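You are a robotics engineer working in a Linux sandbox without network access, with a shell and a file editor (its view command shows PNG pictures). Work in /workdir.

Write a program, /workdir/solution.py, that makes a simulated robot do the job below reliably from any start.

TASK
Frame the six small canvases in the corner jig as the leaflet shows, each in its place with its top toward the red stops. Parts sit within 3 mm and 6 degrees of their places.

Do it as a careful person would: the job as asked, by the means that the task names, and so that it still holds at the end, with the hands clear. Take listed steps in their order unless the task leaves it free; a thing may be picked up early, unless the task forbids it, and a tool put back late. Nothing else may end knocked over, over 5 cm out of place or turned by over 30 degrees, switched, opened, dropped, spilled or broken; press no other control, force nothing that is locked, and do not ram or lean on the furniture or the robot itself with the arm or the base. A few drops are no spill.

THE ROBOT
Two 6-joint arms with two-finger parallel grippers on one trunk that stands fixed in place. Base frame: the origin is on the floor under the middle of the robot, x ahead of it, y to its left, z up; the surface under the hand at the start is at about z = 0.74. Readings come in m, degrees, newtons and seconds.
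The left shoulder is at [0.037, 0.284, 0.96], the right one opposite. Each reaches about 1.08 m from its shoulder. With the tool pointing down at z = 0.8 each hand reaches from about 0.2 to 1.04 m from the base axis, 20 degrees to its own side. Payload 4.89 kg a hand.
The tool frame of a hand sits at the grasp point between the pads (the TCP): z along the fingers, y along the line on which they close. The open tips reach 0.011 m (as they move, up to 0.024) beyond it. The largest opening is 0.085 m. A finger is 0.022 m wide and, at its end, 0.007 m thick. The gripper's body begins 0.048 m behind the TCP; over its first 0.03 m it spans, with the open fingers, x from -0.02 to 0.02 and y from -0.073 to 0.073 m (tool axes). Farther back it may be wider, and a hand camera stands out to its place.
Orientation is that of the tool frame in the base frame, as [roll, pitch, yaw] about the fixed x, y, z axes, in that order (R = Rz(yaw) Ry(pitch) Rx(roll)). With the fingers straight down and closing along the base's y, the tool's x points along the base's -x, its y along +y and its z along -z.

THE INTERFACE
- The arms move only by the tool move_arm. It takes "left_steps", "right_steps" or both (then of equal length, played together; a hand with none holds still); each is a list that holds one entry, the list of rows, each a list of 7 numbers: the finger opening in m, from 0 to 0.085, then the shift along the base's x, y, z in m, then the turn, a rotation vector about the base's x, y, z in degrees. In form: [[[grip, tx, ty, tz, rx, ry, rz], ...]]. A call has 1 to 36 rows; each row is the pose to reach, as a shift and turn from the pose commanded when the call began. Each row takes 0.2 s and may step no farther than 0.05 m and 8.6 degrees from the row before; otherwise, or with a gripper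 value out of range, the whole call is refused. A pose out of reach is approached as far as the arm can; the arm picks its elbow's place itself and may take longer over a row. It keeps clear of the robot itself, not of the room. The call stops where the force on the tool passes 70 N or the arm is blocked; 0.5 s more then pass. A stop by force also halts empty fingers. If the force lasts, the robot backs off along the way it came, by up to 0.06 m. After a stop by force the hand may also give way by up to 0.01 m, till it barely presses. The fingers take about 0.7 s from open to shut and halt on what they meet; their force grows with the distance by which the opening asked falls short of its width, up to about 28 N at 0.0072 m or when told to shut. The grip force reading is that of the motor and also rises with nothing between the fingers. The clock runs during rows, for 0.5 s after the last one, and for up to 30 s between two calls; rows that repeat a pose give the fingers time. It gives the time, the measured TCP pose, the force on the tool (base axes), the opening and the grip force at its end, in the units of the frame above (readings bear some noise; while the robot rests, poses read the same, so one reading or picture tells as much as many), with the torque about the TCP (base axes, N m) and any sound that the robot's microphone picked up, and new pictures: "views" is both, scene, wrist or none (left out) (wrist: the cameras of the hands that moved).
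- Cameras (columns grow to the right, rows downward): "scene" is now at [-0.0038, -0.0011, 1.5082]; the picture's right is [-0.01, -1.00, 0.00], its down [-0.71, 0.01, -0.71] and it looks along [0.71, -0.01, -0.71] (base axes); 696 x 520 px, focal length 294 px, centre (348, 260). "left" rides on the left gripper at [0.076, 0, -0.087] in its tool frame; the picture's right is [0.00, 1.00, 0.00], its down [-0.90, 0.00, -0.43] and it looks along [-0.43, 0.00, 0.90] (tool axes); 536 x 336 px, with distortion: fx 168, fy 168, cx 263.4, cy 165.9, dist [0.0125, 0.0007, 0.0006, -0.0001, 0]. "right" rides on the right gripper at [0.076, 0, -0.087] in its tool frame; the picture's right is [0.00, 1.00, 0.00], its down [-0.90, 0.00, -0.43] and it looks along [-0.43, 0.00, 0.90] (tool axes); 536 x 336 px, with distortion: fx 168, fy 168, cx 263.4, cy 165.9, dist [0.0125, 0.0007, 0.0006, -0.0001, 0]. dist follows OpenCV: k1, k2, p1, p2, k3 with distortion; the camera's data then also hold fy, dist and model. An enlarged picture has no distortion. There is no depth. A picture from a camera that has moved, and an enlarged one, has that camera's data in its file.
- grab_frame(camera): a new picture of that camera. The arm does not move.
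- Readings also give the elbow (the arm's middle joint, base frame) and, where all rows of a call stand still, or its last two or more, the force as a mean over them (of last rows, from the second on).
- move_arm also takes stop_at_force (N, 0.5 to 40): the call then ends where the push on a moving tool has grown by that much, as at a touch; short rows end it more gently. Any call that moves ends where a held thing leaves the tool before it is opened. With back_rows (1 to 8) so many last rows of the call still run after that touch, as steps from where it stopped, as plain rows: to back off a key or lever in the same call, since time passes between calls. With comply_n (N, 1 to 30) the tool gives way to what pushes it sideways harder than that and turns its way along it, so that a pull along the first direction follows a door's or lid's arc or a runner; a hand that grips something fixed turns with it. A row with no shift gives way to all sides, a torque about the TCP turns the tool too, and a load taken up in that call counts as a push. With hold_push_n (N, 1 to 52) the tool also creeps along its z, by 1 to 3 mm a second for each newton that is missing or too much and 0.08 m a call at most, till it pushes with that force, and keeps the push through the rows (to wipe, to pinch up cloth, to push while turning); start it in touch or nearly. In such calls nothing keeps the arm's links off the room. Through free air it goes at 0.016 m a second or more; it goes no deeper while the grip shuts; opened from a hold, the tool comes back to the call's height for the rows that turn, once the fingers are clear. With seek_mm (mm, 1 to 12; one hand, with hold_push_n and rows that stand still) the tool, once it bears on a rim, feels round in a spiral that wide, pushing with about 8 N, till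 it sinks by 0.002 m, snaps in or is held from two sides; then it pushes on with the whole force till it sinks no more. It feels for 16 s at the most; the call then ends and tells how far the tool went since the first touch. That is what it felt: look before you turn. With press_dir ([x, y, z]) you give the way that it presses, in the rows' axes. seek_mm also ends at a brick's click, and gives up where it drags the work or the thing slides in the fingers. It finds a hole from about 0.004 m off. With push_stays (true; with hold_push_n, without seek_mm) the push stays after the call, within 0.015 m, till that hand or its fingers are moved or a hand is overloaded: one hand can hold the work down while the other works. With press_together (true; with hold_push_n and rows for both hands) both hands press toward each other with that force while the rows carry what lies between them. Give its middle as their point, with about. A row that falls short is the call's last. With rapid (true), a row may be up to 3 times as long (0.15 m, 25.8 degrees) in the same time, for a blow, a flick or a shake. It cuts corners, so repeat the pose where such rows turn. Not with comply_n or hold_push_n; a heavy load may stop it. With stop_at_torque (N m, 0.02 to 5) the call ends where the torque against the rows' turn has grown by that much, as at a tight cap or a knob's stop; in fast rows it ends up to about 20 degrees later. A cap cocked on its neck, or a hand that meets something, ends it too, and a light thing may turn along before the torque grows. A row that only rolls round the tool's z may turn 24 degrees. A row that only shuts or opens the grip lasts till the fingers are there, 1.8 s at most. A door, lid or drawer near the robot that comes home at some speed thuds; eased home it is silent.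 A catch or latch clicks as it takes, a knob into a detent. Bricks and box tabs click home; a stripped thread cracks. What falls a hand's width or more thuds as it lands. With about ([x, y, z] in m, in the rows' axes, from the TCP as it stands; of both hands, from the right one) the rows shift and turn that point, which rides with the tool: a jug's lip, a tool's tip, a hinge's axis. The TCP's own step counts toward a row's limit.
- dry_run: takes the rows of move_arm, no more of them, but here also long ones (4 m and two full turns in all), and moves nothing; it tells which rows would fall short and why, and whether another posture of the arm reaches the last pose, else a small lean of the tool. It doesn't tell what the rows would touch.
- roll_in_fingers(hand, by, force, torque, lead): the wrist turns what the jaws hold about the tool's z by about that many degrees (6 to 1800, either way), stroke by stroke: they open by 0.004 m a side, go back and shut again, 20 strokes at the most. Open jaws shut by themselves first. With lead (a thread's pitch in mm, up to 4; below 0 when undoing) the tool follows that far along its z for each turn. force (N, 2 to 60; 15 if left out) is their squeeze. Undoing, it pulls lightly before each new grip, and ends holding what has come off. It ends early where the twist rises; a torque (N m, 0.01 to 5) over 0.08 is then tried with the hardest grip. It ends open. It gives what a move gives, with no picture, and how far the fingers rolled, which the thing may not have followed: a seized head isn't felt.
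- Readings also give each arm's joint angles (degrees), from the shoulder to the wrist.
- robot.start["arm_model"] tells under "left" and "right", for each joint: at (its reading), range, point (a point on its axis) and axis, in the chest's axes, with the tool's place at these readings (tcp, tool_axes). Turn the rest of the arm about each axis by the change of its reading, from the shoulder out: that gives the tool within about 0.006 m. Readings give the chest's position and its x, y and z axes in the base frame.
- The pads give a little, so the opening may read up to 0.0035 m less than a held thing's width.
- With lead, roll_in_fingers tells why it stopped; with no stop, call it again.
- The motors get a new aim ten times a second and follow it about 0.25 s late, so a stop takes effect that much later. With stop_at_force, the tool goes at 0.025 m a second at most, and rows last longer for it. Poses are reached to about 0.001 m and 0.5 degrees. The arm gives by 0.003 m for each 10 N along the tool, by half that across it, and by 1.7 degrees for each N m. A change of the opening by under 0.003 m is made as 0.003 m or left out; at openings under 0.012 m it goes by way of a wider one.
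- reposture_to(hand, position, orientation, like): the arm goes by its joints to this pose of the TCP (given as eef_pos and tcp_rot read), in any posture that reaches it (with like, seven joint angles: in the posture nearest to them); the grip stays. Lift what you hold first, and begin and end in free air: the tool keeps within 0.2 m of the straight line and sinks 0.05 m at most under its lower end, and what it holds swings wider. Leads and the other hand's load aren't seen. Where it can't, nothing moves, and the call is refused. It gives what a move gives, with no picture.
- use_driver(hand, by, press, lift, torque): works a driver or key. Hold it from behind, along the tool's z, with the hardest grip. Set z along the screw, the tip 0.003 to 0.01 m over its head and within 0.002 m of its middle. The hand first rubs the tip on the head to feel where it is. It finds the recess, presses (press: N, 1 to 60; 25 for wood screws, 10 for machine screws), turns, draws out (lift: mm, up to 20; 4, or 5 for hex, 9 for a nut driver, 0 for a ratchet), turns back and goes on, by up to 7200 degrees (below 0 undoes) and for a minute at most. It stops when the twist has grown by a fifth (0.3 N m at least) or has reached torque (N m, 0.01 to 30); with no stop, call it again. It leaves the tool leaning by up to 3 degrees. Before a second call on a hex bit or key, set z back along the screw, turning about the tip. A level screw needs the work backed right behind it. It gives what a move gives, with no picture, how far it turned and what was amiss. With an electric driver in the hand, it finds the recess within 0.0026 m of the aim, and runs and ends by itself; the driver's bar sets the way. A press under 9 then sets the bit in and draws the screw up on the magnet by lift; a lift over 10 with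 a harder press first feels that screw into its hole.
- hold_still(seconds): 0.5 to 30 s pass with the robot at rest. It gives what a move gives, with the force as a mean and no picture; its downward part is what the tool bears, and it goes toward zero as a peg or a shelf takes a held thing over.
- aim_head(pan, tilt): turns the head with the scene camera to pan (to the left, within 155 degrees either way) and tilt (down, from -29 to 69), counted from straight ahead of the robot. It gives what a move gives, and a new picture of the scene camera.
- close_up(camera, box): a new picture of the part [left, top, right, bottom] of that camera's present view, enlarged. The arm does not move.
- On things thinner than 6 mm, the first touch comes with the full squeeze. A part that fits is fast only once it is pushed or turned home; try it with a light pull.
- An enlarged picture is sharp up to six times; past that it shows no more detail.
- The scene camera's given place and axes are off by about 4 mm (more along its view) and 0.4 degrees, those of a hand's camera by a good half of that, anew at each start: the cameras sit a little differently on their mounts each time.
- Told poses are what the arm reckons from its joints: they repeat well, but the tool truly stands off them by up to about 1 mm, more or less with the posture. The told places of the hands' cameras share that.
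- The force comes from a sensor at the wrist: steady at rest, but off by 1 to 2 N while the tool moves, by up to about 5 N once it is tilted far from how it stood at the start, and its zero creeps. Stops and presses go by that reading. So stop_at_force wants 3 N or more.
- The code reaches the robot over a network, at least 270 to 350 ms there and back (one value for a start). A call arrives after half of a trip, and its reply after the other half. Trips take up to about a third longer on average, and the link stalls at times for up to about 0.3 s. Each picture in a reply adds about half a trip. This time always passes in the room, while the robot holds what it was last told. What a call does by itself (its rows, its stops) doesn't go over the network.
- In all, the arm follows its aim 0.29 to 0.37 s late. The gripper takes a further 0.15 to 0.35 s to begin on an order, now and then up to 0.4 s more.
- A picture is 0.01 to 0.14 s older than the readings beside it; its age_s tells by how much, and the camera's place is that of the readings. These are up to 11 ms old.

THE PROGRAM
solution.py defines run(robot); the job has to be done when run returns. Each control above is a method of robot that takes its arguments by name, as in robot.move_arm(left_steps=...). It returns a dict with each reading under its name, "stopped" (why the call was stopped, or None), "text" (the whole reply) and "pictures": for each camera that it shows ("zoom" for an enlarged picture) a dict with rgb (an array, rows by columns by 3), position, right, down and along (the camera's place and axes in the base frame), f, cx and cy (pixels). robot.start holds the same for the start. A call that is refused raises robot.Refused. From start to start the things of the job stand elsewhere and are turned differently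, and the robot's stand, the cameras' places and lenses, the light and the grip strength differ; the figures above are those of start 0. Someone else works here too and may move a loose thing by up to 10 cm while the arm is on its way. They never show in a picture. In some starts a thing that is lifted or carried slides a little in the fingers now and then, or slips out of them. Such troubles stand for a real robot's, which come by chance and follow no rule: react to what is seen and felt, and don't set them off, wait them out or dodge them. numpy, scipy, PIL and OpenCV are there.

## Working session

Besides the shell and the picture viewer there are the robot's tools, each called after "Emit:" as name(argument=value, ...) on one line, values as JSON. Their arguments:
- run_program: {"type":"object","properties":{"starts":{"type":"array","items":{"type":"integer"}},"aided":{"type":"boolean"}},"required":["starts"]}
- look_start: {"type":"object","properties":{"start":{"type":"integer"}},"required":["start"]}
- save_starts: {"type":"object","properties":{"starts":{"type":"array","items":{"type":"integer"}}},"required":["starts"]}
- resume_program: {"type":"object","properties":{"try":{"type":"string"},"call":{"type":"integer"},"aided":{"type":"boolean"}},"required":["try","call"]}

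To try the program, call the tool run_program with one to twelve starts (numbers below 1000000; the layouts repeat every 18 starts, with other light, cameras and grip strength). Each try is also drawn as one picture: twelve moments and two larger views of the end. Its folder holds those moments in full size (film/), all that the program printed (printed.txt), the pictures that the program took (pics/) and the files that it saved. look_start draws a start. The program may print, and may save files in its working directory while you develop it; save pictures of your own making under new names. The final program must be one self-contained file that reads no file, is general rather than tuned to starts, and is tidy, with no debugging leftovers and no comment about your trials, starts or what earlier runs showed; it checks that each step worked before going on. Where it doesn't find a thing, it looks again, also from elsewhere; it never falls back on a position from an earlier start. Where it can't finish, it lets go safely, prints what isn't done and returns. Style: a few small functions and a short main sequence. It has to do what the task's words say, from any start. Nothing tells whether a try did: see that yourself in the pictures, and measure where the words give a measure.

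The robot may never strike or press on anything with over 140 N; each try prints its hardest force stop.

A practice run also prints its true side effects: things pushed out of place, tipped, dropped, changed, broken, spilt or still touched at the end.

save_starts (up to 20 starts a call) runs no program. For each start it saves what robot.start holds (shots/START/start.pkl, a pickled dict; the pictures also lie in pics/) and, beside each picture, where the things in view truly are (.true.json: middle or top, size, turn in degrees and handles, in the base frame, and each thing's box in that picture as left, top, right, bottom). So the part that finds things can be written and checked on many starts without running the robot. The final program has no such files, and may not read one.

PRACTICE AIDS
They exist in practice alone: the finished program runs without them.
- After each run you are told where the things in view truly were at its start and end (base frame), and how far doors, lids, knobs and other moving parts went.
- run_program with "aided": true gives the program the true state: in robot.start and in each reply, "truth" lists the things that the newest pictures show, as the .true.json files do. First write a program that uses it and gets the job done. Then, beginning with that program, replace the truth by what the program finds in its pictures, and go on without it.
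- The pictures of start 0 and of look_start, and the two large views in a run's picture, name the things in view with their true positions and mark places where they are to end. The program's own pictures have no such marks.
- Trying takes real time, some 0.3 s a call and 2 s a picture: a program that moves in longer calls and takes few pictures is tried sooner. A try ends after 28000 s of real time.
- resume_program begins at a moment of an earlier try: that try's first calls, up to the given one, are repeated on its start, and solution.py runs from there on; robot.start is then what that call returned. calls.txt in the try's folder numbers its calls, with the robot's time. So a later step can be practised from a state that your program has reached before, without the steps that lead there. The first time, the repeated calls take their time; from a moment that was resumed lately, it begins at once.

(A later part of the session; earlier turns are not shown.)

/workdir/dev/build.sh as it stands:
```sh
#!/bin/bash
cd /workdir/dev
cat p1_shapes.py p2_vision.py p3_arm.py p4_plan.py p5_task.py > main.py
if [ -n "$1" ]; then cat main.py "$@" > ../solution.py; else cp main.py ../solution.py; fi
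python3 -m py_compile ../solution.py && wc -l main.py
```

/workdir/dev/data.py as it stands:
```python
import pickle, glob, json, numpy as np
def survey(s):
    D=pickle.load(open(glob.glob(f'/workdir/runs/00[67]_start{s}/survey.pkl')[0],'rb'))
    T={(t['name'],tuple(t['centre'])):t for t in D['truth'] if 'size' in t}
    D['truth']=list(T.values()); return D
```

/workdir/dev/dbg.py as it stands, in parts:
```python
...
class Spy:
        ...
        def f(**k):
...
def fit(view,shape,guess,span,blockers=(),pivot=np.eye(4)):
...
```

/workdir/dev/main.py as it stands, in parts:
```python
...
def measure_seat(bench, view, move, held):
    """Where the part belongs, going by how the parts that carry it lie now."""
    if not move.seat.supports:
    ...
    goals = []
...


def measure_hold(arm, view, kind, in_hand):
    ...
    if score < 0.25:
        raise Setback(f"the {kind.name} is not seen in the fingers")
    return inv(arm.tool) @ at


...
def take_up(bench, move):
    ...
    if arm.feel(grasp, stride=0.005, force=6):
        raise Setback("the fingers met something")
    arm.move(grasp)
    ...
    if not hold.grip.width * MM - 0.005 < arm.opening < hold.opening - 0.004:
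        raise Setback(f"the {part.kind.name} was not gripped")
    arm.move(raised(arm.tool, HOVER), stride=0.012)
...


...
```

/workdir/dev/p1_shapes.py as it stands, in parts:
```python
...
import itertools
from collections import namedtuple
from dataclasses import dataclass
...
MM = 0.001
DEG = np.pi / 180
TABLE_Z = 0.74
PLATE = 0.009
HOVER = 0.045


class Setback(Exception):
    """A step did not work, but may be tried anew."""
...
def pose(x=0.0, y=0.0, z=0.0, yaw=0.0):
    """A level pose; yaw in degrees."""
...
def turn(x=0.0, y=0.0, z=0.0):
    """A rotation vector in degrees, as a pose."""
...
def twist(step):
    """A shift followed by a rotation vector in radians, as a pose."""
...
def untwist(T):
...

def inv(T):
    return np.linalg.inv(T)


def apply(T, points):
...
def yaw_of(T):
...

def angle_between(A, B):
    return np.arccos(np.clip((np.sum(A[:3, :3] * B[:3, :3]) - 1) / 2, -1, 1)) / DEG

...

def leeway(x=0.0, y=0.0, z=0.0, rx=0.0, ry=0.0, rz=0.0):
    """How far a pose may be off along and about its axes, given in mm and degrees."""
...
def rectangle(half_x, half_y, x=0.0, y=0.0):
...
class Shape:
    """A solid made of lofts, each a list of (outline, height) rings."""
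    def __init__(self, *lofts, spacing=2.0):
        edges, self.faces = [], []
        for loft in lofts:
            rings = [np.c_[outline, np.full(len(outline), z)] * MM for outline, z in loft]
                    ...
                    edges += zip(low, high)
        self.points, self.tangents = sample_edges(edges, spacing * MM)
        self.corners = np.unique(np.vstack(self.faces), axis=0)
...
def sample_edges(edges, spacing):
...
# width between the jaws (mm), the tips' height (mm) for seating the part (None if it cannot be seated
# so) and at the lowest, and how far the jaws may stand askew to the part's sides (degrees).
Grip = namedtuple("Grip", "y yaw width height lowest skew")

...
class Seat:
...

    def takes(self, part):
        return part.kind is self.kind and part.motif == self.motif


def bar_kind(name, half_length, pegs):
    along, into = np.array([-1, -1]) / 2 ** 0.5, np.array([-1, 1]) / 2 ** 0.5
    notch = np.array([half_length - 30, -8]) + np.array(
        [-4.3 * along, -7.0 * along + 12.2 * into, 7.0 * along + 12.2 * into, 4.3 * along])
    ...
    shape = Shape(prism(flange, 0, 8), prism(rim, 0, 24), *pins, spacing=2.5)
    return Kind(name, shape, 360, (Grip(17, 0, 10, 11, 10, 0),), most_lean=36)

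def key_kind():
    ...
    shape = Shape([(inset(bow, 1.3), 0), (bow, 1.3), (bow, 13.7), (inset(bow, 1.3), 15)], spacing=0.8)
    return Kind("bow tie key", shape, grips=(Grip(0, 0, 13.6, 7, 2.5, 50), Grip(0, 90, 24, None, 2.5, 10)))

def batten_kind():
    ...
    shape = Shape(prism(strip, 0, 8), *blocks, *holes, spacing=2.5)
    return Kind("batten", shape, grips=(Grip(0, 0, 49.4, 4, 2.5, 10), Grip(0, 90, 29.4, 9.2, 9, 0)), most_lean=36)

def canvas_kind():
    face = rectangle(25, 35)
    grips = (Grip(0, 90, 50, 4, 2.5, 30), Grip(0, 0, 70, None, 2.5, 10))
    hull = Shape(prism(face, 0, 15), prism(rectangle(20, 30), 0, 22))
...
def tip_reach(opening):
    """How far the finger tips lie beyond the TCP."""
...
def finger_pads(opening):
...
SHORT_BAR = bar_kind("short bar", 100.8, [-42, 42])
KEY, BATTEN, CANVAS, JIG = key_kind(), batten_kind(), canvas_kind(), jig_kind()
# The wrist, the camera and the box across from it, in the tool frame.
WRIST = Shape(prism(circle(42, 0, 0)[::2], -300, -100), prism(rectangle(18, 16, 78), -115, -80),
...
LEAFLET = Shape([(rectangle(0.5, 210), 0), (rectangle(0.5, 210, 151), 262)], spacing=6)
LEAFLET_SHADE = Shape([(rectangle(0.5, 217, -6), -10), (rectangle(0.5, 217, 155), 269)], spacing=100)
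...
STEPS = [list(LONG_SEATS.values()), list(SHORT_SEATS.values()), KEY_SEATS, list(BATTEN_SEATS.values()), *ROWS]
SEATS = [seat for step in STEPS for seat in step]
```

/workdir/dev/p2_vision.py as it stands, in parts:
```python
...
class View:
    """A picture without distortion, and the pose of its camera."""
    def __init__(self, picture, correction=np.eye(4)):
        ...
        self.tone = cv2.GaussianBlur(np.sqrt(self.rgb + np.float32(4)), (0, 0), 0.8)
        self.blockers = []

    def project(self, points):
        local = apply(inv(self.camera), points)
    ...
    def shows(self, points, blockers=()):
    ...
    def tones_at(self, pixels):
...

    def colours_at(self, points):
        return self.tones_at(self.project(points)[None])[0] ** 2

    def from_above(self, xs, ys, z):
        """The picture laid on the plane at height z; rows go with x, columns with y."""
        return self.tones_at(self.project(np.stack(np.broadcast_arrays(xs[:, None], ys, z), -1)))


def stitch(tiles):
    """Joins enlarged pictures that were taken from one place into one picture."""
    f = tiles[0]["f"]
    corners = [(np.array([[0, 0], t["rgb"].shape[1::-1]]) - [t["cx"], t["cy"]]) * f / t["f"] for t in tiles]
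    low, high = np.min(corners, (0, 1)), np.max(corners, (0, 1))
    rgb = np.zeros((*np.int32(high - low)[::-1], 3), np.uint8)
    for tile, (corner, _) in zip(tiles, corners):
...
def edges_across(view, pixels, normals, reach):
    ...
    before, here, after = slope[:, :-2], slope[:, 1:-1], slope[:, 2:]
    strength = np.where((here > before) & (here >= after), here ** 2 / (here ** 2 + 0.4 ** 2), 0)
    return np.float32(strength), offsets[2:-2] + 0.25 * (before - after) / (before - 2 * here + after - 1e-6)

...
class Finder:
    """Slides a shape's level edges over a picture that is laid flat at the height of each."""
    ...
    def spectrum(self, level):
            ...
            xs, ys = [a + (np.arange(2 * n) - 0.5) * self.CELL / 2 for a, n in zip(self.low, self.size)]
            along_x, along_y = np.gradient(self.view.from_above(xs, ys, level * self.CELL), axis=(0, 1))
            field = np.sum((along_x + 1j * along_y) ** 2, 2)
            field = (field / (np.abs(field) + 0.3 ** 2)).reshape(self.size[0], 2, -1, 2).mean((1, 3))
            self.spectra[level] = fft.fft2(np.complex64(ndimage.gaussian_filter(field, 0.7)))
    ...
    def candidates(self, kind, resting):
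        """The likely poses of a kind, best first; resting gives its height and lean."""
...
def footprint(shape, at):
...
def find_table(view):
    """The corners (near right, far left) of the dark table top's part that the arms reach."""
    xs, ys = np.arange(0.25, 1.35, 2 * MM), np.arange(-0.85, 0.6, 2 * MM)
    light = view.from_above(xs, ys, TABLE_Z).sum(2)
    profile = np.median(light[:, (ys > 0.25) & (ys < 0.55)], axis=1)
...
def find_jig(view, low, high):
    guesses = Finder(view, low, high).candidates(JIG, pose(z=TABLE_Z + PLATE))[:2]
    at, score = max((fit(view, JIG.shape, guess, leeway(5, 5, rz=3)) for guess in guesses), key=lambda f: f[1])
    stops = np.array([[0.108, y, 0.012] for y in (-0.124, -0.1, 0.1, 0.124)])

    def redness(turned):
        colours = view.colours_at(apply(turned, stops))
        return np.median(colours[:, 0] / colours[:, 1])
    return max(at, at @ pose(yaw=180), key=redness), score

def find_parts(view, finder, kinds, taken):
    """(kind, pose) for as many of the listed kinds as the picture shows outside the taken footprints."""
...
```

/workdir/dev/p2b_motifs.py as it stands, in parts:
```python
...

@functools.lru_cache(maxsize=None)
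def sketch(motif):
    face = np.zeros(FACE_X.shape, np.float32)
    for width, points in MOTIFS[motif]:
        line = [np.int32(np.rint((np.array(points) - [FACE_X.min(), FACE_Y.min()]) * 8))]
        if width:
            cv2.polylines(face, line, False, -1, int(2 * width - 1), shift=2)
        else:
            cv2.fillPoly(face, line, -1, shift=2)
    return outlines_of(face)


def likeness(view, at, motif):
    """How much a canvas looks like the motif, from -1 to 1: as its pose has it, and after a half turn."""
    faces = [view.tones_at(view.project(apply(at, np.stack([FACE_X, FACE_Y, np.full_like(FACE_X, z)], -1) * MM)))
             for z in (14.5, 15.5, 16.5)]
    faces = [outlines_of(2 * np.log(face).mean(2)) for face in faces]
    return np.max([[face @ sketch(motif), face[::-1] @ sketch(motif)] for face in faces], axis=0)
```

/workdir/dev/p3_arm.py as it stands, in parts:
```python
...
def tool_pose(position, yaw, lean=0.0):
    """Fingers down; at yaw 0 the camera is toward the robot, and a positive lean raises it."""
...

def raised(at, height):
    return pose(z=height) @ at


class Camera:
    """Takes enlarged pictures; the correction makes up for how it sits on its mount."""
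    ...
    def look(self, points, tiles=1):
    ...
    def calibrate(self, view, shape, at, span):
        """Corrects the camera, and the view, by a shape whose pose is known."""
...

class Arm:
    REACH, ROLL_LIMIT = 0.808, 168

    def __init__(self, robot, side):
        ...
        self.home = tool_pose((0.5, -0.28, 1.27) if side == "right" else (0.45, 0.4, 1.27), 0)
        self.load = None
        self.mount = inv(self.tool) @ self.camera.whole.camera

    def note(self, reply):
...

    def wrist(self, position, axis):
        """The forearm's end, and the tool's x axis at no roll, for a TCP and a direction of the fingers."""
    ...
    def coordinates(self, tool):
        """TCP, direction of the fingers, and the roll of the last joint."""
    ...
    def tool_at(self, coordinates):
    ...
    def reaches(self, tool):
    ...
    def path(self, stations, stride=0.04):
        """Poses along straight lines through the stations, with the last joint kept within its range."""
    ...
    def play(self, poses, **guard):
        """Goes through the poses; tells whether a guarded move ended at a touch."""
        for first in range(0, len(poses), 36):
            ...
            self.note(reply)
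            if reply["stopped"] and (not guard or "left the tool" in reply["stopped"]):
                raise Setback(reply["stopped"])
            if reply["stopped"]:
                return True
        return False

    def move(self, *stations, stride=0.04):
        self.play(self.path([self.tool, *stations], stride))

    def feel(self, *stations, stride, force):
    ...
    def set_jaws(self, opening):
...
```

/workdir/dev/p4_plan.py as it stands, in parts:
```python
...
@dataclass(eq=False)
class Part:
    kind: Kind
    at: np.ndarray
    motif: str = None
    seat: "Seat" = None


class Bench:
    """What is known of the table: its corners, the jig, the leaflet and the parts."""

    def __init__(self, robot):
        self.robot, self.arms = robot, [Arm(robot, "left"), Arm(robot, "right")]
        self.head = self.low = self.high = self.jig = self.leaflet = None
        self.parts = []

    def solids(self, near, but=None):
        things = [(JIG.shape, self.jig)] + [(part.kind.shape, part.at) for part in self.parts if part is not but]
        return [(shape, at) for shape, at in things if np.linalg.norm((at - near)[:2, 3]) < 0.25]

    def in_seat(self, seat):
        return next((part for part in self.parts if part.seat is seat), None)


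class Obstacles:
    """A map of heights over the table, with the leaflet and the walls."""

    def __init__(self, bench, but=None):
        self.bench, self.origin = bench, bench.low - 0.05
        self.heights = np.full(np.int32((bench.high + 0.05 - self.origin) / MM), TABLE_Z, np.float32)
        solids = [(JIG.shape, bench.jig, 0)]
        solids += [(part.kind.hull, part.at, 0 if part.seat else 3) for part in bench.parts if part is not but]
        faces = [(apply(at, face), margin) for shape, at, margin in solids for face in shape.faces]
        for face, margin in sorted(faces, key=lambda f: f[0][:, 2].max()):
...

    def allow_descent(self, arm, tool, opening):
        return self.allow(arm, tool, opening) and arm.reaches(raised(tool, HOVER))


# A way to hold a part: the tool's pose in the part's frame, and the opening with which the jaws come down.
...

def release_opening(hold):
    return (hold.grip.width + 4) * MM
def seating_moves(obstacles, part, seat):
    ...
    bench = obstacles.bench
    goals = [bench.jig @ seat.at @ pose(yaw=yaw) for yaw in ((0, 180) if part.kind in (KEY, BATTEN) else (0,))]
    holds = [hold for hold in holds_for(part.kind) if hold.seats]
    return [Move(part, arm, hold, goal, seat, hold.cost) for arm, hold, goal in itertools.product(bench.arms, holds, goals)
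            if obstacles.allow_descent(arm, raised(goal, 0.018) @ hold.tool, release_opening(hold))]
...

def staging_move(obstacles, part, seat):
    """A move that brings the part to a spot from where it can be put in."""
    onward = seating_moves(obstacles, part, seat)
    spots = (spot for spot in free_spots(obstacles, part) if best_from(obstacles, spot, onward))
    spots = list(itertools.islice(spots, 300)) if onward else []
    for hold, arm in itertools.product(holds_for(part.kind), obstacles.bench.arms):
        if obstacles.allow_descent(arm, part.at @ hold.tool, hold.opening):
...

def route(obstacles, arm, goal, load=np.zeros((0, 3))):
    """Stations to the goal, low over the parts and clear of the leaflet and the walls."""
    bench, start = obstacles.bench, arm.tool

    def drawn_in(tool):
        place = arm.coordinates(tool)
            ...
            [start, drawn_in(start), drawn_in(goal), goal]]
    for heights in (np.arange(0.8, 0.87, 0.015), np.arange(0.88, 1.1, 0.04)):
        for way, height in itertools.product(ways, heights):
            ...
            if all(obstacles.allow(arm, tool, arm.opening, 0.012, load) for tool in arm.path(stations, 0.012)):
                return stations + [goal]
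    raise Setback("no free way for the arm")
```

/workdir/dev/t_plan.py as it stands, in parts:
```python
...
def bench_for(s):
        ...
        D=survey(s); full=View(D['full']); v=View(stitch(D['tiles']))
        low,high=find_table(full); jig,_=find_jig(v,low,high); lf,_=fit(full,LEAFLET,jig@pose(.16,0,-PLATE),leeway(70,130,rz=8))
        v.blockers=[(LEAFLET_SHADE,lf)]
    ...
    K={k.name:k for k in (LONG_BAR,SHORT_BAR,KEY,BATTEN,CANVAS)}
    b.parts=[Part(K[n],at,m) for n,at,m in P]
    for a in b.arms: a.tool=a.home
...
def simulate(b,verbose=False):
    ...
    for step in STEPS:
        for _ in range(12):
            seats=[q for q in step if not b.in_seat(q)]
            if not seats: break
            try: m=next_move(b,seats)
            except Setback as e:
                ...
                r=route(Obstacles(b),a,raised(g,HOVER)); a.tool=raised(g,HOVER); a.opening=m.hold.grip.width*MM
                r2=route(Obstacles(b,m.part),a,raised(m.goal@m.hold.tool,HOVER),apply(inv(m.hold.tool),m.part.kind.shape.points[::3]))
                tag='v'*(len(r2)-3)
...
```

```bash
cd /workdir/dev; mkdir -p old && cp p?_*.py p2b_motifs.py dbg.py old/; python3 - <<'E'
import re
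def sub(f,a,b,n=1):
    s=open(f).read(); assert s.count(a)>=1,(f,a); open(f,'w').write(s.replace(a,b) if n==0 else s.replace(a,b,n))
# ---- p1
sub('p1_shapes.py','''    def takes(self, part):
        return part.kind is self.kind and part.motif == self.motif
''','''    def takes(self, part):
        return part.kind is self.kind and part.motif == self.motif

    def goals(self, jig):
        either_way = self.kind in (KEY, BATTEN) or self.motif == "zebra"
        return [jig @ self.at @ pose(yaw=yaw) for yaw in ((0, 180) if either_way else (0,))]
''')
sub('p1_shapes.py','''def angle_between(A, B):''','''def tilt_of(T):
    return np.arccos(np.clip(T[2, 2], -1, 1)) / DEG


def distance(A, B):
    return np.linalg.norm((A - B)[:3, 3])


def angle_between(A, B):''')
sub('p1_shapes.py','''# The wrist, the camera and''','''KEY_MIDDLE = pose(z=7.5 * MM)
# The wrist, the camera and''')
# ---- p2
sub('p2_vision.py','''        self.blockers = []

''','''        self.blockers, self.unexplained = [], np.ones(self.rgb.shape[:2], np.float32)

''')
sub('p2_vision.py','''    def colours_at(self, points):
        return self.tones_at(self.project(points)[None])[0] ** 2

    def from_above(self, xs, ys, z):
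        """The picture laid on the plane at height z; rows go with x, columns with y."""
        return self.tones_at(self.project(np.stack(np.broadcast_arrays(xs[:, None], ys, z), -1)))
''','''    def colours_at(self, points):
        return self.tones_at(self.project(points)[None])[0] ** 2

    def weights_at(self, pixels):
        return cv2.remap(self.unexplained, np.float32(pixels), None, cv2.INTER_NEAREST)

    def explain(self, solids):
        """From now on, the edges of these solids count for nothing."""
        for shape, at in solids:
            seen = self.shows(apply(at, shape.points), solids)
            ends = shape.points[seen, None] + shape.tangents[seen, None] * [[-shape.spacing / 2], [shape.spacing / 2]]
            width = int(2 + 2 * MM * self.f / distance(at, self.camera))
            cv2.polylines(self.unexplained, list(np.int32(np.rint(self.project(apply(at, ends))))), False, 0, width)
''')
sub('p2_vision.py','''    strength = np.where((here > before) & (here >= after), here ** 2 / (here ** 2 + 0.4 ** 2), 0)
''','''    strength = (here > before) * (here >= after) * here ** 2 / (here ** 2 + 0.4 ** 2) * view.weights_at(lines[:, 2:-2])
''')
sub('p2_vision.py','''            along_x, along_y = np.gradient(self.view.from_above(xs, ys, level * self.CELL), axis=(0, 1))
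            field = np.sum((along_x + 1j * along_y) ** 2, 2)
''','''            pixels = self.view.project(plane(xs, ys, level * self.CELL))
            along_x, along_y = np.gradient(self.view.tones_at(pixels), axis=(0, 1))
            field = np.sum((along_x + 1j * along_y) ** 2, 2) * self.view.weights_at(pixels)
''')
sub('p2_vision.py','''view.from_above(xs, ys, TABLE_Z).sum(2)''','''view.tones_at(view.project(plane(xs, ys, TABLE_Z))).sum(2)''')
sub('p1_shapes.py','''def leeway(''','''def plane(xs, ys, z):
    """A level grid of points; rows go with x, columns with y."""
    return np.stack(np.broadcast_arrays(xs[:, None], ys, z), -1)


def leeway(''')
sub('p1_shapes.py','''        edges, self.faces = [], []
''','''        edges, self.faces, self.spacing = [], [], spacing * MM
''')
sub('p1_shapes.py','sample_edges(edges, spacing * MM)','sample_edges(edges, self.spacing)')
s=open('p2_vision.py').read()
s+='''

def resting_poses(kind):
    """Heights at which a part may have come to rest on others; a key may also lie on a side or an end."""
    rests = [np.eye(4)]
    if kind is KEY:
        rests += [pose(z=z * MM) @ tipped @ inv(KEY_MIDDLE) for z, tipped in ((6.8, turn(x=90)), (12, turn(y=90)))]
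    return [raised(rest, TABLE_Z + z * MM) for rest in rests for z in (0, 9, 17, 27, 38)]


def find_stray(view, kind, solids, around):
    """The likeliest pose of a part near a point, however it has fallen among the known solids, and its score."""
    view.explain(solids)
    finder, fits = Finder(view, around[:2] - 0.2, around[:2] + 0.2), [(np.eye(4), 0.0)]
    for resting in resting_poses(kind):
        guesses = (at for at in finder.candidates(kind, resting) if view.shows(apply(at, kind.shape.points)).mean() > 0.7)
        for guess in itertools.islice(guesses, 3):
            fits += [fit(view, kind.shape, guess, leeway(4, 4, 5, *turns)) for turns in ((0, 0, 8), (16, 16, 8))]
    return max(fits, key=lambda f: f[1])
'''
open('p2_vision.py','w').write(s)
# ---- p3
sub('p3_arm.py','''def raised(at, height):
    return pose(z=height) @ at


''','')
sub('p1_shapes.py','''def inv(T):''','''def raised(at, height):
    return pose(z=height) @ at


def inv(T):''')
sub('p3_arm.py','''        self.load = None
        self.mount = inv(self.tool) @ self.camera.whole.camera
''','''        self.mount, self.load = inv(self.tool) @ self.camera.whole.camera, None
''')
sub('p3_arm.py','''            if reply["stopped"] and (not guard or "left the tool" in reply["stopped"]):
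                raise Setback(reply["stopped"])
            if reply["stopped"]:
                return True
        return False

    def move(self, *stations, stride=0.04):
        self.play(self.path([self.tool, *stations], stride))
''','''            if "left the tool" in (reply["stopped"] or ""):
                self.load = None
                raise Setback("the part has slipped out of the fingers")
            if reply["stopped"]:
                return True
        return False

    def move(self, *stations, stride=0.04):
        if self.play(self.path([self.tool, *stations], stride)) or distance(self.tool, stations[-1]) > 0.005:
            raise Setback(f"the {self.side} arm was held up")
''')
sub('p3_arm.py','"""Goes through the poses; tells whether a guarded move ended at a touch."""','"""Goes through the poses; tells whether it was stopped on the way."""')
# ---- p4
sub('p4_plan.py','''class Part:
    kind: Kind
    at: np.ndarray
    motif: str = None
    seat: "Seat" = None
''','''class Part:
    """For a canvas, top_evidence adds up how clearly the pictures have shown that its pose has the top right."""
    kind: Kind
    at: np.ndarray
    seat: Seat = None
    motif: str = None
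    top_evidence: float = 0.0

    @property
    def lies_flat(self):
        return abs(self.at[2, 3] - TABLE_Z) < 0.006 and tilt_of(self.at) < 2

    def lies_as(self, goal):
        """Whether each corner is where that pose has it; one that seems too low is not held against it."""
        offsets = apply(self.at, self.kind.shape.corners) - apply(goal, self.kind.shape.corners)
        return np.linalg.norm(offsets[:, :2], axis=1).max() < 3 * MM and offsets[:, 2].max() < 3.5 * MM
''')
sub('p4_plan.py','''        self.parts = []

''','''        self.parts, self.misses, self.last_place = [], [], None

''')
sub('p4_plan.py','''        return next((part for part in self.parts if part.seat is seat), None)
''','''        return next((part for part in self.parts if part.seat is seat), None)

    def empty(self, seats):
        return [seat for seat in seats if not self.in_seat(seat)]

    def loose(self):
        return [part for part in self.parts if not part.seat]

    def missing(self):
        """The kinds of which parts are yet to be found, one entry for each."""
        return list((Counter(seat.kind for seat in SEATS) - Counter(part.kind for part in self.parts)).elements())
''')
sub('p1_shapes.py','from collections import namedtuple','from collections import Counter, namedtuple')
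sub('p4_plan.py','def __init__(self, bench, but=None):','def __init__(self, bench, *but):')
sub('p4_plan.py','for part in bench.parts if part is not but]\n        faces','for part in bench.parts if part not in but]\n        faces')
sub('p4_plan.py','''    def allow_descent(self, arm, tool, opening):
        return self.allow(arm, tool, opening) and arm.reaches(raised(tool, HOVER))
''','''    def allow_descent(self, arm, tool, opening):
        misses = sum(distance(tool, miss) < 0.004 and angle_between(tool, miss) < 8 for miss in self.bench.misses)
        return misses < 2 and self.allow(arm, tool, opening) and arm.reaches(raised(tool, HOVER))
''')
s=open('p4_plan.py').read()
a=s.index('@functools.lru_cache(maxsize=None)\ndef holds_for'); b=s.index('def release_opening')
s=s[:a]+'''@functools.lru_cache(maxsize=None)
def holds_for(kind):
    """All ways to hold a kind of part, the surest first."""
    holds, leans = [], range(-kind.most_lean, kind.most_lean + 1, 3)
    for rank, grip in enumerate(kind.grips):
        for skew in range(-grip.skew, grip.skew + 1, 10):
            along, across, z = apply(inv(pose(0, grip.y * MM, 0, grip.yaw + skew)), kind.shape.points).T / MM
            width = 2 * np.abs(across[(np.abs(along) < 15) & (np.abs(across) < 45) & (z > grip.lowest)]).max()
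            for flip, lean, higher in itertools.product((0, 180), leans, {0, grip.highest - grip.lowest}):
                seats = bool(grip.height) and not (lean or skew or higher)
                tool = tool_on(grip, grip.yaw + skew + flip, lean, grip.height if seats else grip.lowest + higher)
                cost = rank + abs(lean) / 10 + abs(skew) / (15 if kind is KEY else 5) + 2 * higher
                holds.append(Hold(grip, tool, min(width + 9, 85) * MM, skew, seats, cost))
    return sorted(holds, key=lambda hold: hold.cost)


def righting_holds():
    """Holds across an edge of a tipped key, which serve both as it lies and when it is upright again."""
    return [Hold(grip, KEY_MIDDLE @ tool_pose((0, 0, 0), grip.yaw + flip, lean) @ pose(z=-tip_reach(grip.width * MM) - MM),
                 (grip.width + 9) * MM, 0, False, 0)
            for grip, flip, lean in itertools.product(KEY.grips, (0, 180), (-45, 45))]


'''+s[b:]
s=s.replace('''    goals = [bench.jig @ seat.at @ pose(yaw=yaw) for yaw in ((0, 180) if part.kind in (KEY, BATTEN) else (0,))]
    holds = [hold for hold in holds_for(part.kind) if hold.seats]
''','''    goals, holds = seat.goals(bench.jig), [hold for hold in holds_for(part.kind) if hold.seats]
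''')
a=s.index('def staging_move'); b=s.index('def route')
s=s[:a]+'''def reaching_holds(obstacles, part):
    """The arms and holds with which the part can be taken as it lies."""
    holds = righting_holds() if part.kind is KEY and tilt_of(part.at) > 60 else holds_for(part.kind)
    return ((arm, hold) for hold, arm in itertools.product(holds, obstacles.bench.arms)
            if obstacles.allow_descent(arm, part.at @ hold.tool, hold.opening))


def staging_move(bench, part, seats):
    """A move that brings the part to a spot from where it can be put in."""
    obstacles = Obstacles(bench, part)
    onward = [move for seat in seats if seat.takes(part) for move in seating_moves(obstacles, part, seat)]
    spots = (spot for spot in free_spots(obstacles, part) if best_from(obstacles, spot, onward))
    spots = list(itertools.islice(spots, 300)) if onward else []
    for arm, hold in reaching_holds(obstacles, part) if spots else ():
        for spot in spots:
            if obstacles.allow_descent(arm, spot @ hold.tool, hold.opening):
                return Move(part, arm, hold, spot, None, hold.cost)
    return None


def shared_out(bench, seats):
    """Shares the loose parts out among the seats: (part, seat, direct move or None), the easiest first."""
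    parts = [part for part in bench.loose() if any(seat.takes(part) for seat in seats)]
    maps, moves = [Obstacles(bench, part) for part in parts], {}
    costs = np.full((len(parts), len(seats)), 1000.0)
    for (i, part), (j, seat) in itertools.product(enumerate(parts), enumerate(seats)):
        if seat.takes(part):
            move = moves[i, j] = best_from(maps[i], part.at, seating_moves(maps[i], part, seat))
            costs[i, j] = move.cost if move else 20
    pairs = sorted(zip(*optimize.linear_sum_assignment(costs)), key=lambda pair: costs[pair])
    return [(parts[i], seats[j], moves[i, j]) for i, j in pairs if (i, j) in moves]


def possible_moves(bench, seats):
    """First what lies on other things is cleared, then the seats are filled, then what hems a part in is moved."""
    for part in sorted(bench.loose(), key=lambda part: -part.at[2, 3]):
        if not part.lies_flat:
            yield staging_move(bench, part, bench.empty(SEATS))
    shares = shared_out(bench, seats)
    for part, seat, move in shares:
        yield move or staging_move(bench, part, [seat])
    for (part, _, _), other in itertools.product(shares, bench.loose()):
        if 0 < distance(other.at, part.at) < 0.2 and any(reaching_holds(Obstacles(bench, part, other), part)):
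            yield staging_move(bench, other, bench.empty(SEATS), away_from=part.at)


def next_move(bench):
    seats = next(filter(None, map(bench.empty, STEPS)))
    for move in filter(None, possible_moves(bench, seats)):
        return move
    raise Setback(f"no {seats[0].name} was found within reach")


'''+s[b:]
s=s.replace('def staging_move(bench, part, seats):','def staging_move(bench, part, seats, away_from=np.eye(4)):').replace(
 '''    spots = (spot for spot in free_spots(obstacles, part) if best_from(obstacles, spot, onward))
''','''    spots = (spot for spot in free_spots(obstacles, part)
             if distance(spot, away_from) > 0.15 and best_from(obstacles, spot, onward))
''')
a=s.index('    def drawn_in(tool):'); b=s.index('    for heights in (')
s=s[:a]+'''    def detours(tool):
        back = tool @ np.eye(4)
        back[0, 3] = min(tool[0, 3], bench.jig[0, 3] - 0.03)
        places = [arm.coordinates(tool) for _ in range(2)]
        places[0][:2] = back[0, 3], max(tool[1, 3], bench.low[1] + 0.22)
        places[1][0] = back[0, 3]
        return [[]] + [[arm.tool_at(place)] for place in places]

    ways = sorted(([start, *out, *into, goal] for out in detours(start) for into in detours(goal)), key=len)
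'''+s[b:]
s=s.replace('''        back = tool @ np.eye(4)
        back[0, 3] = min(tool[0, 3], bench.jig[0, 3] - 0.03)
        places = [arm.coordinates(tool) for _ in range(2)]
        places[0][:2] = back[0, 3], max(tool[1, 3], bench.low[1] + 0.22)
        places[1][0] = back[0, 3]
        return [[]] + [[arm.tool_at(place)] for place in places]
''','''        x, y, *rest = arm.coordinates(tool)
        x = min(x, bench.jig[0, 3] - 0.03)
        return [[]] + [[arm.tool_at(np.r_[x, aside, rest])] for aside in (max(y, bench.low[1] + 0.22), y)]
''')
open('p4_plan.py','w').write(s)
sub('p1_shapes.py','"y yaw width height lowest skew"','"y yaw width height lowest highest skew"')
sub('p1_shapes.py','''# so) and at the lowest, and how far''','''# so), at the lowest and at the highest, and how far''')
sub('p1_shapes.py','Grip(17, 0, 10, 11, 10, 0)','Grip(17, 0, 10, 11, 10, 16, 0)')
sub('p1_shapes.py','Grip(0, 0, 13.6, 7, 2.5, 50), Grip(0, 90, 24, None, 2.5, 10)','Grip(0, 0, 13.6, 7, 2.5, 10, 50), Grip(0, 90, 24, None, 2.5, 10, 10)')
sub('p1_shapes.py','Grip(0, 0, 49.4, 4, 2.5, 10), Grip(0, 90, 29.4, 9.2, 9, 0)','Grip(0, 0, 49.4, 4, 2.5, 9, 10), Grip(0, 90, 29.4, 9.2, 9, 9, 0)')
sub('p1_shapes.py','Grip(0, 90, 50, 4, 2.5, 30), Grip(0, 0, 70, None, 2.5, 10)','Grip(0, 90, 50, 4, 2.5, 8, 30), Grip(0, 0, 70, None, 2.5, 8, 10)')
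# ---- planner test
sub('t_plan.py','b.parts=[Part(K[n],at,m) for n,at,m in P]','b.parts=[Part(K[n],at,None,m) for n,at,m in P]')
sub('t_plan.py','m=next_move(b,seats)','m=next_move(b)')
sub('t_plan.py','for _ in range(12)','for _ in range(14)')
E
sed -i 's/p2_vision.py p3_arm.py/p2_vision.py p2b_motifs.py p3_arm.py/' build.sh
nproc; for s in "0 1 2 3 4" "5 6 7 8" "9 10 11 12 13" "14 15 16 17"; do OMP_NUM_THREADS=1 timeout 550 python3 t_plan.py $s & done; wait
```

```text
2
14 6 leaf 0.162 lonL lonR shoR shoR bowL bowL bowR bowR batR batL ladR danR-15> danR zebR-9v> zebR leoL knoL ginR+9> ginR
0 12 leaf 0.166 lonR lonL shoR shoR bowL bowR bowL bowR-15> bowR batL batR+9> batR zebR ladL-6> ladR danR-24> danR knoL leoL ginR-3> ginR
9 13 leaf 0.178 lonL lonR shoR shoR bowL bowL bowR-33> bowR bowR+24> bowR batL batR+9> batR zebR-24> zebR danR-48s-30> danR ladL-15> ladR leoL knoL ginR
15 10 leaf 0.158 lonL lonR shoR shoR bowL bowR bowR+21> bowR bowR+33> bowR batL batR+9> batR zebRv danR ladL ginR knoL leoL
5 17 leaf 0.169 lonL lonR shoR shoL bowL bowR+21> bowR bowR-24> bowR bowL-9> bowR batL batR+9> batR ladR zebR> zebR danR+27s20> danR leoL knoL> knoR ginR-15> ginR
1 6 leaf 0.169 lonL lonR shoR shoR bowR bowL bowR bowR batR batL zebL ladR danR-21> danR knoLv leoL ginR-18> ginR
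10 10 leaf 0.15 lonL lonR shoR shoL bowL bowL bowL bowR batL batR+21> batR danR zebR-6> zebR ladL> ladR leoL knoL ginR-12> ginR
16 12 leaf 0.142 lonL lonR shoR shoR bowL bowR bowL bowR+42> bowR batL batR+6> batR ladL> ladR danR+24> danR zebR-3> zebR knoL ginR-3> ginR leoL+42v> leoL
2 12 leaf 0.147 lonR lonR shoR shoR bowL bowL bowR+30s10> bowR bowR+42> bowR batL batR+9> batR zebR ladL> ladR danR-30> danR knoL leoL ginR-6s-10v> ginR
6 13 leaf 0.149 lonL lonR shoR shoL bowL bowR bowR+18s-10> bowR bowR-33> bowR batL batR+9> batR zebR danR+9> danR ladL> ladR knoR leoL-24v> leoL ginR-3> ginR
11 11 leaf 0.17 lonL lonR shoL shoR bowR bowL bowL+3> bowL bowR+12> bowR batL batR+15> batR zebR ladL danR+30> danR knoL leoL ginR+6> ginR
3 13 leaf 0.151 lonR lonL shoR shoR bowL bowR bowL+12s-10> bowL bowR-27> bowR batL batR+9> batR zebR ladL-27> ladR danR-30> danR leoL knoL ginR+21v> ginR
7 13 leaf 0.176 lonL lonR shoR shoR bowR bowR+30> bowR bowR-21> bowR bowL-27> bowL batL batR+3> batR zebR danR ladL> ladR ginRv knoL leoL
17 14 leaf 0.157 lonL lonL shoL shoR bowL bowL bowR+15> bowR bowR+39> bowR batR batR+3> batR ladL zebRv danR-21> danR leoL knoL> knoL ginR-24> ginR
12 10 leaf 0.16 lonR lonL shoR shoR bowL bowL bowR-27> bowR bowR+27> bowR batL batR zebR ladL> ladR danR-30> danR knoL leoL ginR-6> ginR
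4 10 leaf 0.171 lonL lonL shoR shoR bowR bowR bowL bowR-21> bowL batL batR+3> batR zebR ladL danR-27> danR knoL leoL ginR+15> ginR
8 11 leaf 0.15 lonR lonL shoR shoL bowR bowR bowL bowR+21> bowR batL batR+6> batR danR-21> danR ladL-9> ladR zebR-6s-10v> zebR knoR leoL ginR-33> ginR
13 12 leaf 0.131 lonL lonR shoR shoR bowL bowR-33s-20v> bowR bowR-30> bowR bowL> bowR batL batR-9> batR zebR+15> zebR ladL+18> ladR danR-21> danR ginR leoL knoL> knoR
```

```bash
cd /workdir/dev; cat > p5_task.py <<'E'


# ---------------------------------------------------------------- looking

def box_around(at, kind, margin):
    low, high = kind.shape.corners.min(0) - margin, kind.shape.corners.max(0) + margin
    return apply(at, list(itertools.product(*zip(low, high))))


def table_view(bench):
    corners = itertools.product(*zip(np.r_[bench.low - 0.03, TABLE_Z], np.r_[bench.high + 0.02, TABLE_Z + 0.03]))
    return bench.head.look(np.array(list(corners)), tiles=3)


def measure(view, kind, guess, span, least, **options):
    at, score = fit(view, kind.shape, guess, span, **options)
    if score < least:
        raise Setback(f"the {kind.name} is not seen where it should be")
    return at


def check_hand_camera(bench, arm):
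    """Checks the camera by the hand's own fingers, held over the jig, and then measures the jig with it."""
    arm.move(tool_pose(apply(bench.jig, (-0.05, 0, 0.08)), 0))
    pads = Shape(*finger_pads(arm.opening), spacing=1)
    view = arm.look(apply(arm.tool, pads.corners * 1.15))
    view.blockers = []
    arm.camera.calibrate(view, pads, arm.tool, leeway(6, 6, 6, rz=0.8))
    bench.jig = measure(arm.look(box_around(bench.jig, JIG, 0.01)), JIG, bench.jig, leeway(25, 25, 1, rz=2), 0.4)
    arm.move(arm.home)


def set_up(bench):
    """Finds the table, the jig and the leaflet, and checks the three cameras."""
    for arm in bench.arms:
        arm.asked = 0.085
        arm.move(arm.home)
    picture = bench.robot.aim_head(pan=-4, tilt=46)["pictures"]["scene"]
    bench.head = Camera(bench.robot, "scene", picture)
    bench.low, bench.high = find_table(View(picture))
    overview = table_view(bench)
    bench.jig = find_jig(overview, bench.low, bench.high)
    for arm in bench.arms:
        check_hand_camera(bench, arm)
    bench.head.calibrate(overview, JIG.shape, bench.jig, leeway(0, 0, 8, 1.5, 1.5, 1.2))
    bench.low, bench.high = find_table(overview)
    behind_jig = pose(*bench.jig[:2, 3], TABLE_Z) @ pose(0.16)
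    bench.leaflet = fit(View(picture, bench.head.correction), LEAFLET, behind_jig, leeway(60, 130, rz=8))[0]


def read_top(view, part):
    """Weighs which end of a canvas is its top; tells whether its pose had to be turned round."""
    if not part.motif:
        return False
    part.top_evidence -= np.diff(likeness(view, part.at, part.motif))[0]
    if part.top_evidence > -0.01:
        return False
    part.at, part.top_evidence = part.at @ pose(yaw=180), -part.top_evidence
    return True


def enter(bench, view, parts):
    """Adds newly found parts to the known ones. A canvas counts only if it shows a motif that is still missing."""
    canvases = [part for part in parts if part.kind is CANVAS]
    motifs = [motif for motif in MOTIFS if all(part.motif != motif for part in bench.parts)]
    scores = np.array([likeness(view, part.at, motif).max() for part in canvases for motif in motifs])
    scores = scores.reshape(len(canvases), len(motifs))
    for i, j in zip(*optimize.linear_sum_assignment(-scores)):
        if scores[i, j] > 0.2:
            canvases[i].motif = motifs[j]
            read_top(view, canvases[i])
    for part in parts:
        if part.motif or part.kind is not CANVAS:
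            part.seat = next((seat for seat in bench.empty(SEATS) if seat.takes(part)
                              and any(map(part.lies_as, seat.goals(bench.jig)))), None)
            bench.parts.append(part)


def look_down_on(bench, point):
    """Brings a hand's camera over a point; gives that arm, or None if neither gets there."""
    obstacles = Obstacles(bench)
    for lean, yaw, arm in itertools.product((0, -15, -30, -45, 15), (0, 40, -40, 80, -80), bench.arms[::-1]):
        tool = tool_pose(point, yaw, lean) @ pose(-0.045, 0, -0.12)
        if obstacles.allow(arm, tool, 0.085, 0.03) and arm.reaches(raised(tool, HOVER)):
            travel(bench, arm, tool, 0.085)
            return arm
    return None


def search_near(bench, arm, point):
    """Looks for the missing parts around a point, in whatever way they lie."""
    for kind in bench.missing():
        half = 0.1 + kind.shape.corners[:, 0].max()
        solids = bench.solids(pose(*point), reach=0.4)
        at, score = find_stray(arm.look(point + np.c_[rectangle(half, half), np.zeros(4)]), kind, solids, point)
        if score > 0.35:
            view = arm.look(box_around(at, kind, 0.02))
            at, score = settle(view, kind, at, leeway(4, 4, 8, 8, 8, 6))
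            if score > 0.45:
                enter(bench, view, [Part(kind, at)])


def take_stock(bench):
    """Finds the loose parts with the head camera. What that does not show, the hands' cameras search
    for all over the table, beginning where a part was last handled."""
    bench.parts = [part for part in bench.parts if part.seat]
    view = table_view(bench)
    view.blockers = [(LEAFLET_SHADE, bench.leaflet)]
    finder = Finder(view, bench.low - 0.02, bench.high + 0.02)
    found = find_parts(view, finder, bench.missing(), [footprint(JIG.shape, bench.jig)])
    enter(bench, view, [Part(kind, at) for kind, at in found if all(distance(at, no) > 0.008 for no in bench.mistaken)])
    start = bench.jig[:2, 3] if bench.last_place is None else bench.last_place
    grid = itertools.product(*[np.arange(low + 0.07, high, 0.15) for low, high in zip(bench.low, bench.high)])
    for place in sorted([start, *grid], key=lambda place: np.linalg.norm(place - start)):
        point = np.r_[place, TABLE_Z]
        if bench.missing() and (arm := look_down_on(bench, point)):
            search_near(bench, arm, point)


def inspect(bench):
    """Looks over the parts in the frame that nothing else pins down; forgets those that no longer sit."""
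    pinned = [support for seat in SEATS if bench.in_seat(seat) for support in seat.supports]
    parts = [part for part in bench.parts if part.seat and part.seat not in pinned]
    if parts and (arm := look_down_on(bench, apply(bench.jig, (0, 0, 0.01)))):
        view = arm.look(box_around(bench.jig, JIG, 0.01))
        jig = measure(view, JIG, bench.jig, leeway(5, 5, 1, rz=1), 0.25, blockers=bench.solids(bench.jig)[1:])
        for part in parts:
            others = bench.solids(part.at, part)
            if view.shows(apply(part.at, part.kind.shape.points), others).mean() > 0.6:
                goal = min(part.seat.goals(jig), key=lambda goal: angle_between(goal, part.at))
                part.at, score = fit(arm.look(box_around(goal, part.kind, 0.015)), part.kind.shape, goal,
                                     leeway(4, 4, 3, 2, 2, 3), others)
                if score < 0.35 or not part.lies_as(goal):
                    bench.parts.remove(part)


def measure_seat(bench, view, move, held):
    """Where the part belongs, going by how the parts that carry it lie now."""
    if not move.seat.supports:
        others = [*bench.solids(bench.jig, move.part)[1:], held]
        return measure(view, JIG, bench.jig, leeway(3, 3, 0.5, rz=0.5), 0.25, blockers=others) @ inv(bench.jig) @ move.goal
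    shifts = []
    for support in map(bench.in_seat, move.seat.supports):
        others = [*bench.solids(support.at, support, move.part), held]
        at = measure(view, support.kind, support.at, leeway(3, 3, 0.5, rz=1), 0.25, blockers=others)
        nominal = min(support.seat.goals(bench.jig), key=lambda goal: angle_between(goal, at))
        shifts.append(untwist(inv(move.goal) @ at @ inv(nominal) @ move.goal))
    return move.goal @ twist(np.mean(shifts, 0))


def measure_hold(arm, view):
    """Notes how the part sits in the fingers, in which it may have slid."""
    kind, in_hand = arm.load.part.kind, arm.load.in_hand
    tips = inv(in_hand) @ pose(z=tip_reach(arm.opening) - 4 * MM)
    spans = leeway(4, 1, 1, 0.5, 2, 4 if kind is KEY else 1.5), leeway(10, 1, 8, 2, 15, 4)
    firm, slid = [fit(view, kind.gripped, arm.tool @ in_hand, span, pivot=tips) for span in spans]
    at, score = slid if slid[1] > firm[1] + 0.04 else firm
    if score < 0.35:
        raise Setback(f"the {kind.name} is not seen in the fingers")
    arm.load = arm.load._replace(in_hand=inv(arm.tool) @ at)


# ---------------------------------------------------------------- handling

def park(bench, arms):
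    for arm in arms:
        if distance(arm.tool, arm.home) > 0.02:
            arm.move(*route(Obstacles(bench), arm, arm.home))


def travel(bench, arm, goal, opening=None):
    """Takes the tool to the goal, with the other arm out of the way."""
    park(bench, [other for other in bench.arms if other is not arm])
    arm.asked = opening or arm.asked
    arm.move(*route(Obstacles(bench, arm.load and arm.load.part), arm, goal))


def sight(bench, move):
    """Measures the part from above its hold; tells whether the move is still good."""
    arm, part, hold = move.arm, move.part, move.hold
    travel(bench, arm, raised(part.at @ hold.tool, HOVER), hold.opening)
    view = arm.look(box_around(part.at, part.kind, 0.012))
    span = leeway(10, 10, 1, rz=25 if part.kind is KEY else 6) if part.lies_flat else leeway(6, 6, 6, 6, 6, 6)
    at, score = fit(view, part.kind.shape, part.at, span, bench.solids(part.at, part))
    if score < 0.45:
        bench.mistaken.append(part.at)
        raise Setback(f"the {part.kind.name} is not where it was seen")
    part.at = at
    return not read_top(view, part) and Obstacles(bench, part).allow(arm, at @ hold.tool, hold.opening, 0)


def take_up(bench, move):
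    arm, part, hold = move.arm, move.part, move.hold
    grasp = part.at @ hold.tool
    bench.misses.append(grasp)
    arm.move(raised(grasp, 0.028))
    if arm.feel(grasp, stride=0.005, force=6):
        raise Setback("the fingers met something")
    arm.move(grasp)
    arm.load = Load(part, inv(arm.tool) @ part.at, hold.opening)
    arm.set_jaws((hold.grip.width - part.kind.squeeze * (1 if hold.seats else 2.5)) * MM)
    if not hold.grip.width * MM - 0.005 < arm.opening < hold.opening - 0.004:
        let_go(arm, hold.opening)
        raise Setback(f"the {part.kind.name} was not gripped")
    bench.misses.pop()
    arm.move(raised(arm.tool, HOVER), stride=0.012)


def let_go(arm, opening):
    arm.load = None
    arm.set_jaws(opening)
    arm.move(raised(arm.tool, HOVER), stride=0.012)


def lower(bench, arm, goal):
    """Carries the load to the goal and lowers it till it bears; gives how far above the goal that is."""
    tool = goal @ inv(arm.load.in_hand)
    travel(bench, arm, raised(tool, HOVER))
    arm.move(raised(tool, 0.028))
    arm.feel(raised(tool, -0.002), stride=0.004, force=4)
    return (arm.tool - tool)[2, 3]


def set_down(bench, move):
    arm, part = move.arm, move.part
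    if lower(bench, arm, move.goal) > 7 * MM:
        raise Setback(f"something lies under the {part.kind.name}")
    part.at = move.goal
    let_go(arm, move.hold.opening)
    view = arm.look(box_around(part.at, part.kind, 0.015))
    span = leeway(12, 12, 1, rz=abs(move.hold.skew) + 10)
    part.at = measure(view, part.kind, part.at, span, 0.45, blockers=bench.solids(part.at, part))


def line_up(bench, move):
    """Brings the part over its seat, measures both in one picture, and gives the seat's exact pose."""
    arm, part, goal = move.arm, move.part, move.goal
    travel(bench, arm, raised(goal, HOVER) @ inv(arm.load.in_hand))
    aside, obstacles = {KEY: 0.03, CANVAS: 0.05}.get(part.kind, 0), Obstacles(bench, part)
    places = [raised(goal, 0.04) @ inv(arm.load.in_hand) @ pose(-share * aside) for share in (1, 0.6, 0.3, 0)]
    arm.move(next((tool for tool in places if obstacles.allow(arm, tool, arm.opening, 0.008)), places[-1]))
    view = arm.look(np.vstack([box_around(goal, part.kind, 0.025), box_around(arm.held(), part.kind, 0.01)]))
    measure_hold(arm, view)
    return measure_seat(bench, view, move, (part.kind.shape, arm.held()))


def insert(arm, goal, seat):
    """Lowers the part into its seat; where it bears on a rim, it is felt into place."""
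    way = [(2.5, 28), (2.5, 13.5), (0, 13)] if seat.kind is SHORT_BAR else [(0, 28), (0, 14)]
    stations = [goal @ pose(0, out * MM, up * MM) for out, up in way] + [raised(goal, seat.drop - 1.5 * MM)]
    arm.move(stations[0] @ inv(arm.load.in_hand))
    measure_hold(arm, arm.look(box_around(arm.held(), seat.kind, 0.01)))
    tools = [at @ inv(arm.load.in_hand) for at in stations]
    arm.feel(*tools[:-1], stride=0.004, force=8)
    arm.feel(tools[-1], stride=0.002, force=12)
    if 3.5 * MM < (arm.tool - tools[-1])[2, 3] < 12 * MM:
        arm.play([arm.tool] * 2, hold_push_n=8, seek_mm=3)
    if (arm.tool - tools[-1])[2, 3] > 5 * MM:
        raise Setback(f"the {seat.name} does not go in")


def press_key(arm, goal):
    """Presses a key home with the shut fingers."""
    touch = tool_pose(apply(goal, (0, 0, 15 * MM + tip_reach(0))), yaw_of(arm.tool) + 180)
    opening = arm.asked
    arm.set_jaws(0)
    arm.move(raised(touch, 0.012))
    arm.feel(raised(touch, -0.004), stride=0.003, force=8)
    arm.move(raised(touch, 0.02))
    arm.asked = opening + 0.01
    arm.move(raised(touch, HOVER))


def put_in(bench, move):
    arm, part, seat = move.arm, move.part, move.seat
    goal = line_up(bench, move)
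    insert(arm, goal, seat)
    part.at = goal
    let_go(arm, release_opening(move.hold))
    if part.kind is KEY:
        press_key(arm, goal)
    view = arm.look(box_around(goal, part.kind, 0.012))
    part.at = measure(view, part.kind, goal, leeway(4, 4, 6, 3, 3, 4), 0.35, blockers=bench.solids(goal, part))
    read_top(view, part)
    if not any(part.lies_as(goal @ inv(move.goal) @ way) for way in seat.goals(bench.jig)):
        raise Setback(f"the {seat.name} does not sit right")
    part.at, part.seat = goal, seat


def withdraw(bench):
    """Takes back whatever a hand still holds, lets go of it there, and parks both arms."""
    for arm in bench.arms:
        if distance(arm.tool, arm.home) > 0.02:
            bench.last_place = arm.tool[:2, 3]
            arm.play(arm.path([arm.tool, raised(arm.tool, 0.03)], 0.01))
        if arm.load:
            lower(bench, arm, arm.load.part.at)
            let_go(arm, arm.load.opening)
    park(bench, bench.arms)


def assemble(bench):
    for _ in range(4 * len(SEATS)):
        if not bench.empty(SEATS):
            return
        move = next_move(bench)
        if sight(bench, move):
            take_up(bench, move)
            (put_in if move.seat else set_down)(bench, move)


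def run(robot):
    bench = Bench(robot)
    for attempt in range(ATTEMPTS + 1):
        try:
            if bench.leaflet is None:
                set_up(bench)
            withdraw(bench)
            if attempt == ATTEMPTS:
                break
            inspect(bench)
            park(bench, bench.arms)
            if not bench.empty(SEATS):
                break
            take_stock(bench)
            assemble(bench)
        except (Setback, robot.Refused) as setback:
            print("Trying anew:", setback)
    undone = [seat.name for seat in bench.empty(SEATS)]
    print("Not in the frame: " + ", ".join(undone) if undone else "All six canvases are framed.")
E
python3 - <<'E'
def sub(f,a,b,n=1):
    s=open(f).read(); assert s.count(a)>=1,(f,a); open(f,'w').write(s.replace(a,b) if n==0 else s.replace(a,b,n))
sub('p1_shapes.py','HOVER = 0.045\n','HOVER = 0.045\nATTEMPTS = 20\n')
sub('p2_vision.py','''    at, score = max((fit(view, JIG.shape, guess, leeway(5, 5, rz=3)) for guess in guesses), key=lambda f: f[1])
''','''    at, score = max((fit(view, JIG.shape, guess, leeway(5, 5, rz=3)) for guess in guesses), key=lambda f: f[1])
    if score < 0.3:
        raise Setback("the jig is not seen")
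''')
sub('p2_vision.py','key=redness), score','key=redness)')
sub('p2_vision.py','''def find_stray(''','''def settle(view, kind, guess, span):
    """Fits a part that may lie in any way, and prefers the pose flat on the table if that fits as well."""
    free = fit(view, kind.shape, guess, span)
    if abs(free[0][2, 3] - TABLE_Z) > 0.008 or tilt_of(free[0]) > 12:
        return free
    flat = fit(view, kind.shape, pose(*free[0][:2, 3], TABLE_Z, yaw_of(free[0])), leeway(6, 6, 2, rz=5))
    return flat if flat[1] > free[1] - 0.06 else free


def find_stray(''')
sub('p3_arm.py','''class Arm:
''','''# What a hand holds: the part, its pose in the tool frame, and the opening at which the jaws let go of it.
Load = namedtuple("Load", "part in_hand opening")


class Arm:
''')
sub('p3_arm.py','''    def wrist(self, position, axis):''','''    def held(self):
        return self.tool @ self.load.in_hand

    def wrist(self, position, axis):''')
sub('p4_plan.py','''    def solids(self, near, but=None):
        things = [(JIG.shape, self.jig)] + [(part.kind.shape, part.at) for part in self.parts if part is not but]
        return [(shape, at) for shape, at in things if np.linalg.norm((at - near)[:2, 3]) < 0.25]
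''','''    def solids(self, near, *but, reach=0.25):
        things = [(JIG.shape, self.jig)] + [(part.kind.shape, part.at) for part in self.parts if part not in but]
        return [(shape, at) for shape, at in things if distance(at, near) < reach]
''')
sub('p4_plan.py','''    """What is known of the table: its corners, the jig, the leaflet and the parts."""''','''    """What is known of the table: its corners, the jig, the leaflet and the parts. It also keeps the tool
    poses at which a grip missed, and the poses at which a part was seen from afar but not from near by."""''')
sub('p4_plan.py','self.parts, self.misses, self.last_place = [], [], None','self.parts, self.misses, self.mistaken, self.last_place = [], [], [], None')
sub('p4_plan.py','def route(obstacles, arm, goal, load=np.zeros((0, 3))):','def route(obstacles, arm, goal):')
sub('p4_plan.py','''    bench, start = obstacles.bench, arm.tool
''','''    bench, start = obstacles.bench, arm.tool
    load = apply(arm.load.in_hand, arm.load.part.kind.shape.points[::3]) if arm.load else np.zeros((0, 3))
''')
sub('p4_plan.py','                return stations + [goal]','                return stations + [goal]')
sub('t_plan.py','''r2=route(Obstacles(b,m.part),a,raised(m.goal@m.hold.tool,HOVER),apply(inv(m.hold.tool),m.part.kind.shape.points[::3]))''','''a.load=Load(m.part,inv(m.hold.tool),0); r2=route(Obstacles(b,m.part),a,raised(m.goal@m.hold.tool,HOVER)); a.load=None''')
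sub('t_plan.py',"jig,_=find_jig","jig=find_jig")
E
grep -n "def path" -A12 p3_arm.py
```

```text
87:    def path(self, stations, stride=0.04):
88-        """Poses along straight lines through the stations, with the last joint kept within its range."""
89-        poses = []
90-        for a, b in zip(stations, stations[1:]):
91-            start, end = self.coordinates(a), self.coordinates(b)
92-            for count in itertools.count(int(np.linalg.norm((end - start)[:3]) / stride) + 1):
93-                leg = [self.tool_at(c) for c in np.linspace(start, end, count + 1)]
94-                if all(angle_between(p, q) < 8.2 for p, q in zip(leg, leg[1:])):
95-                    break
96-            poses += leg[1:]
97-        return poses
98-
99-    def play(self, poses, **guard):
```

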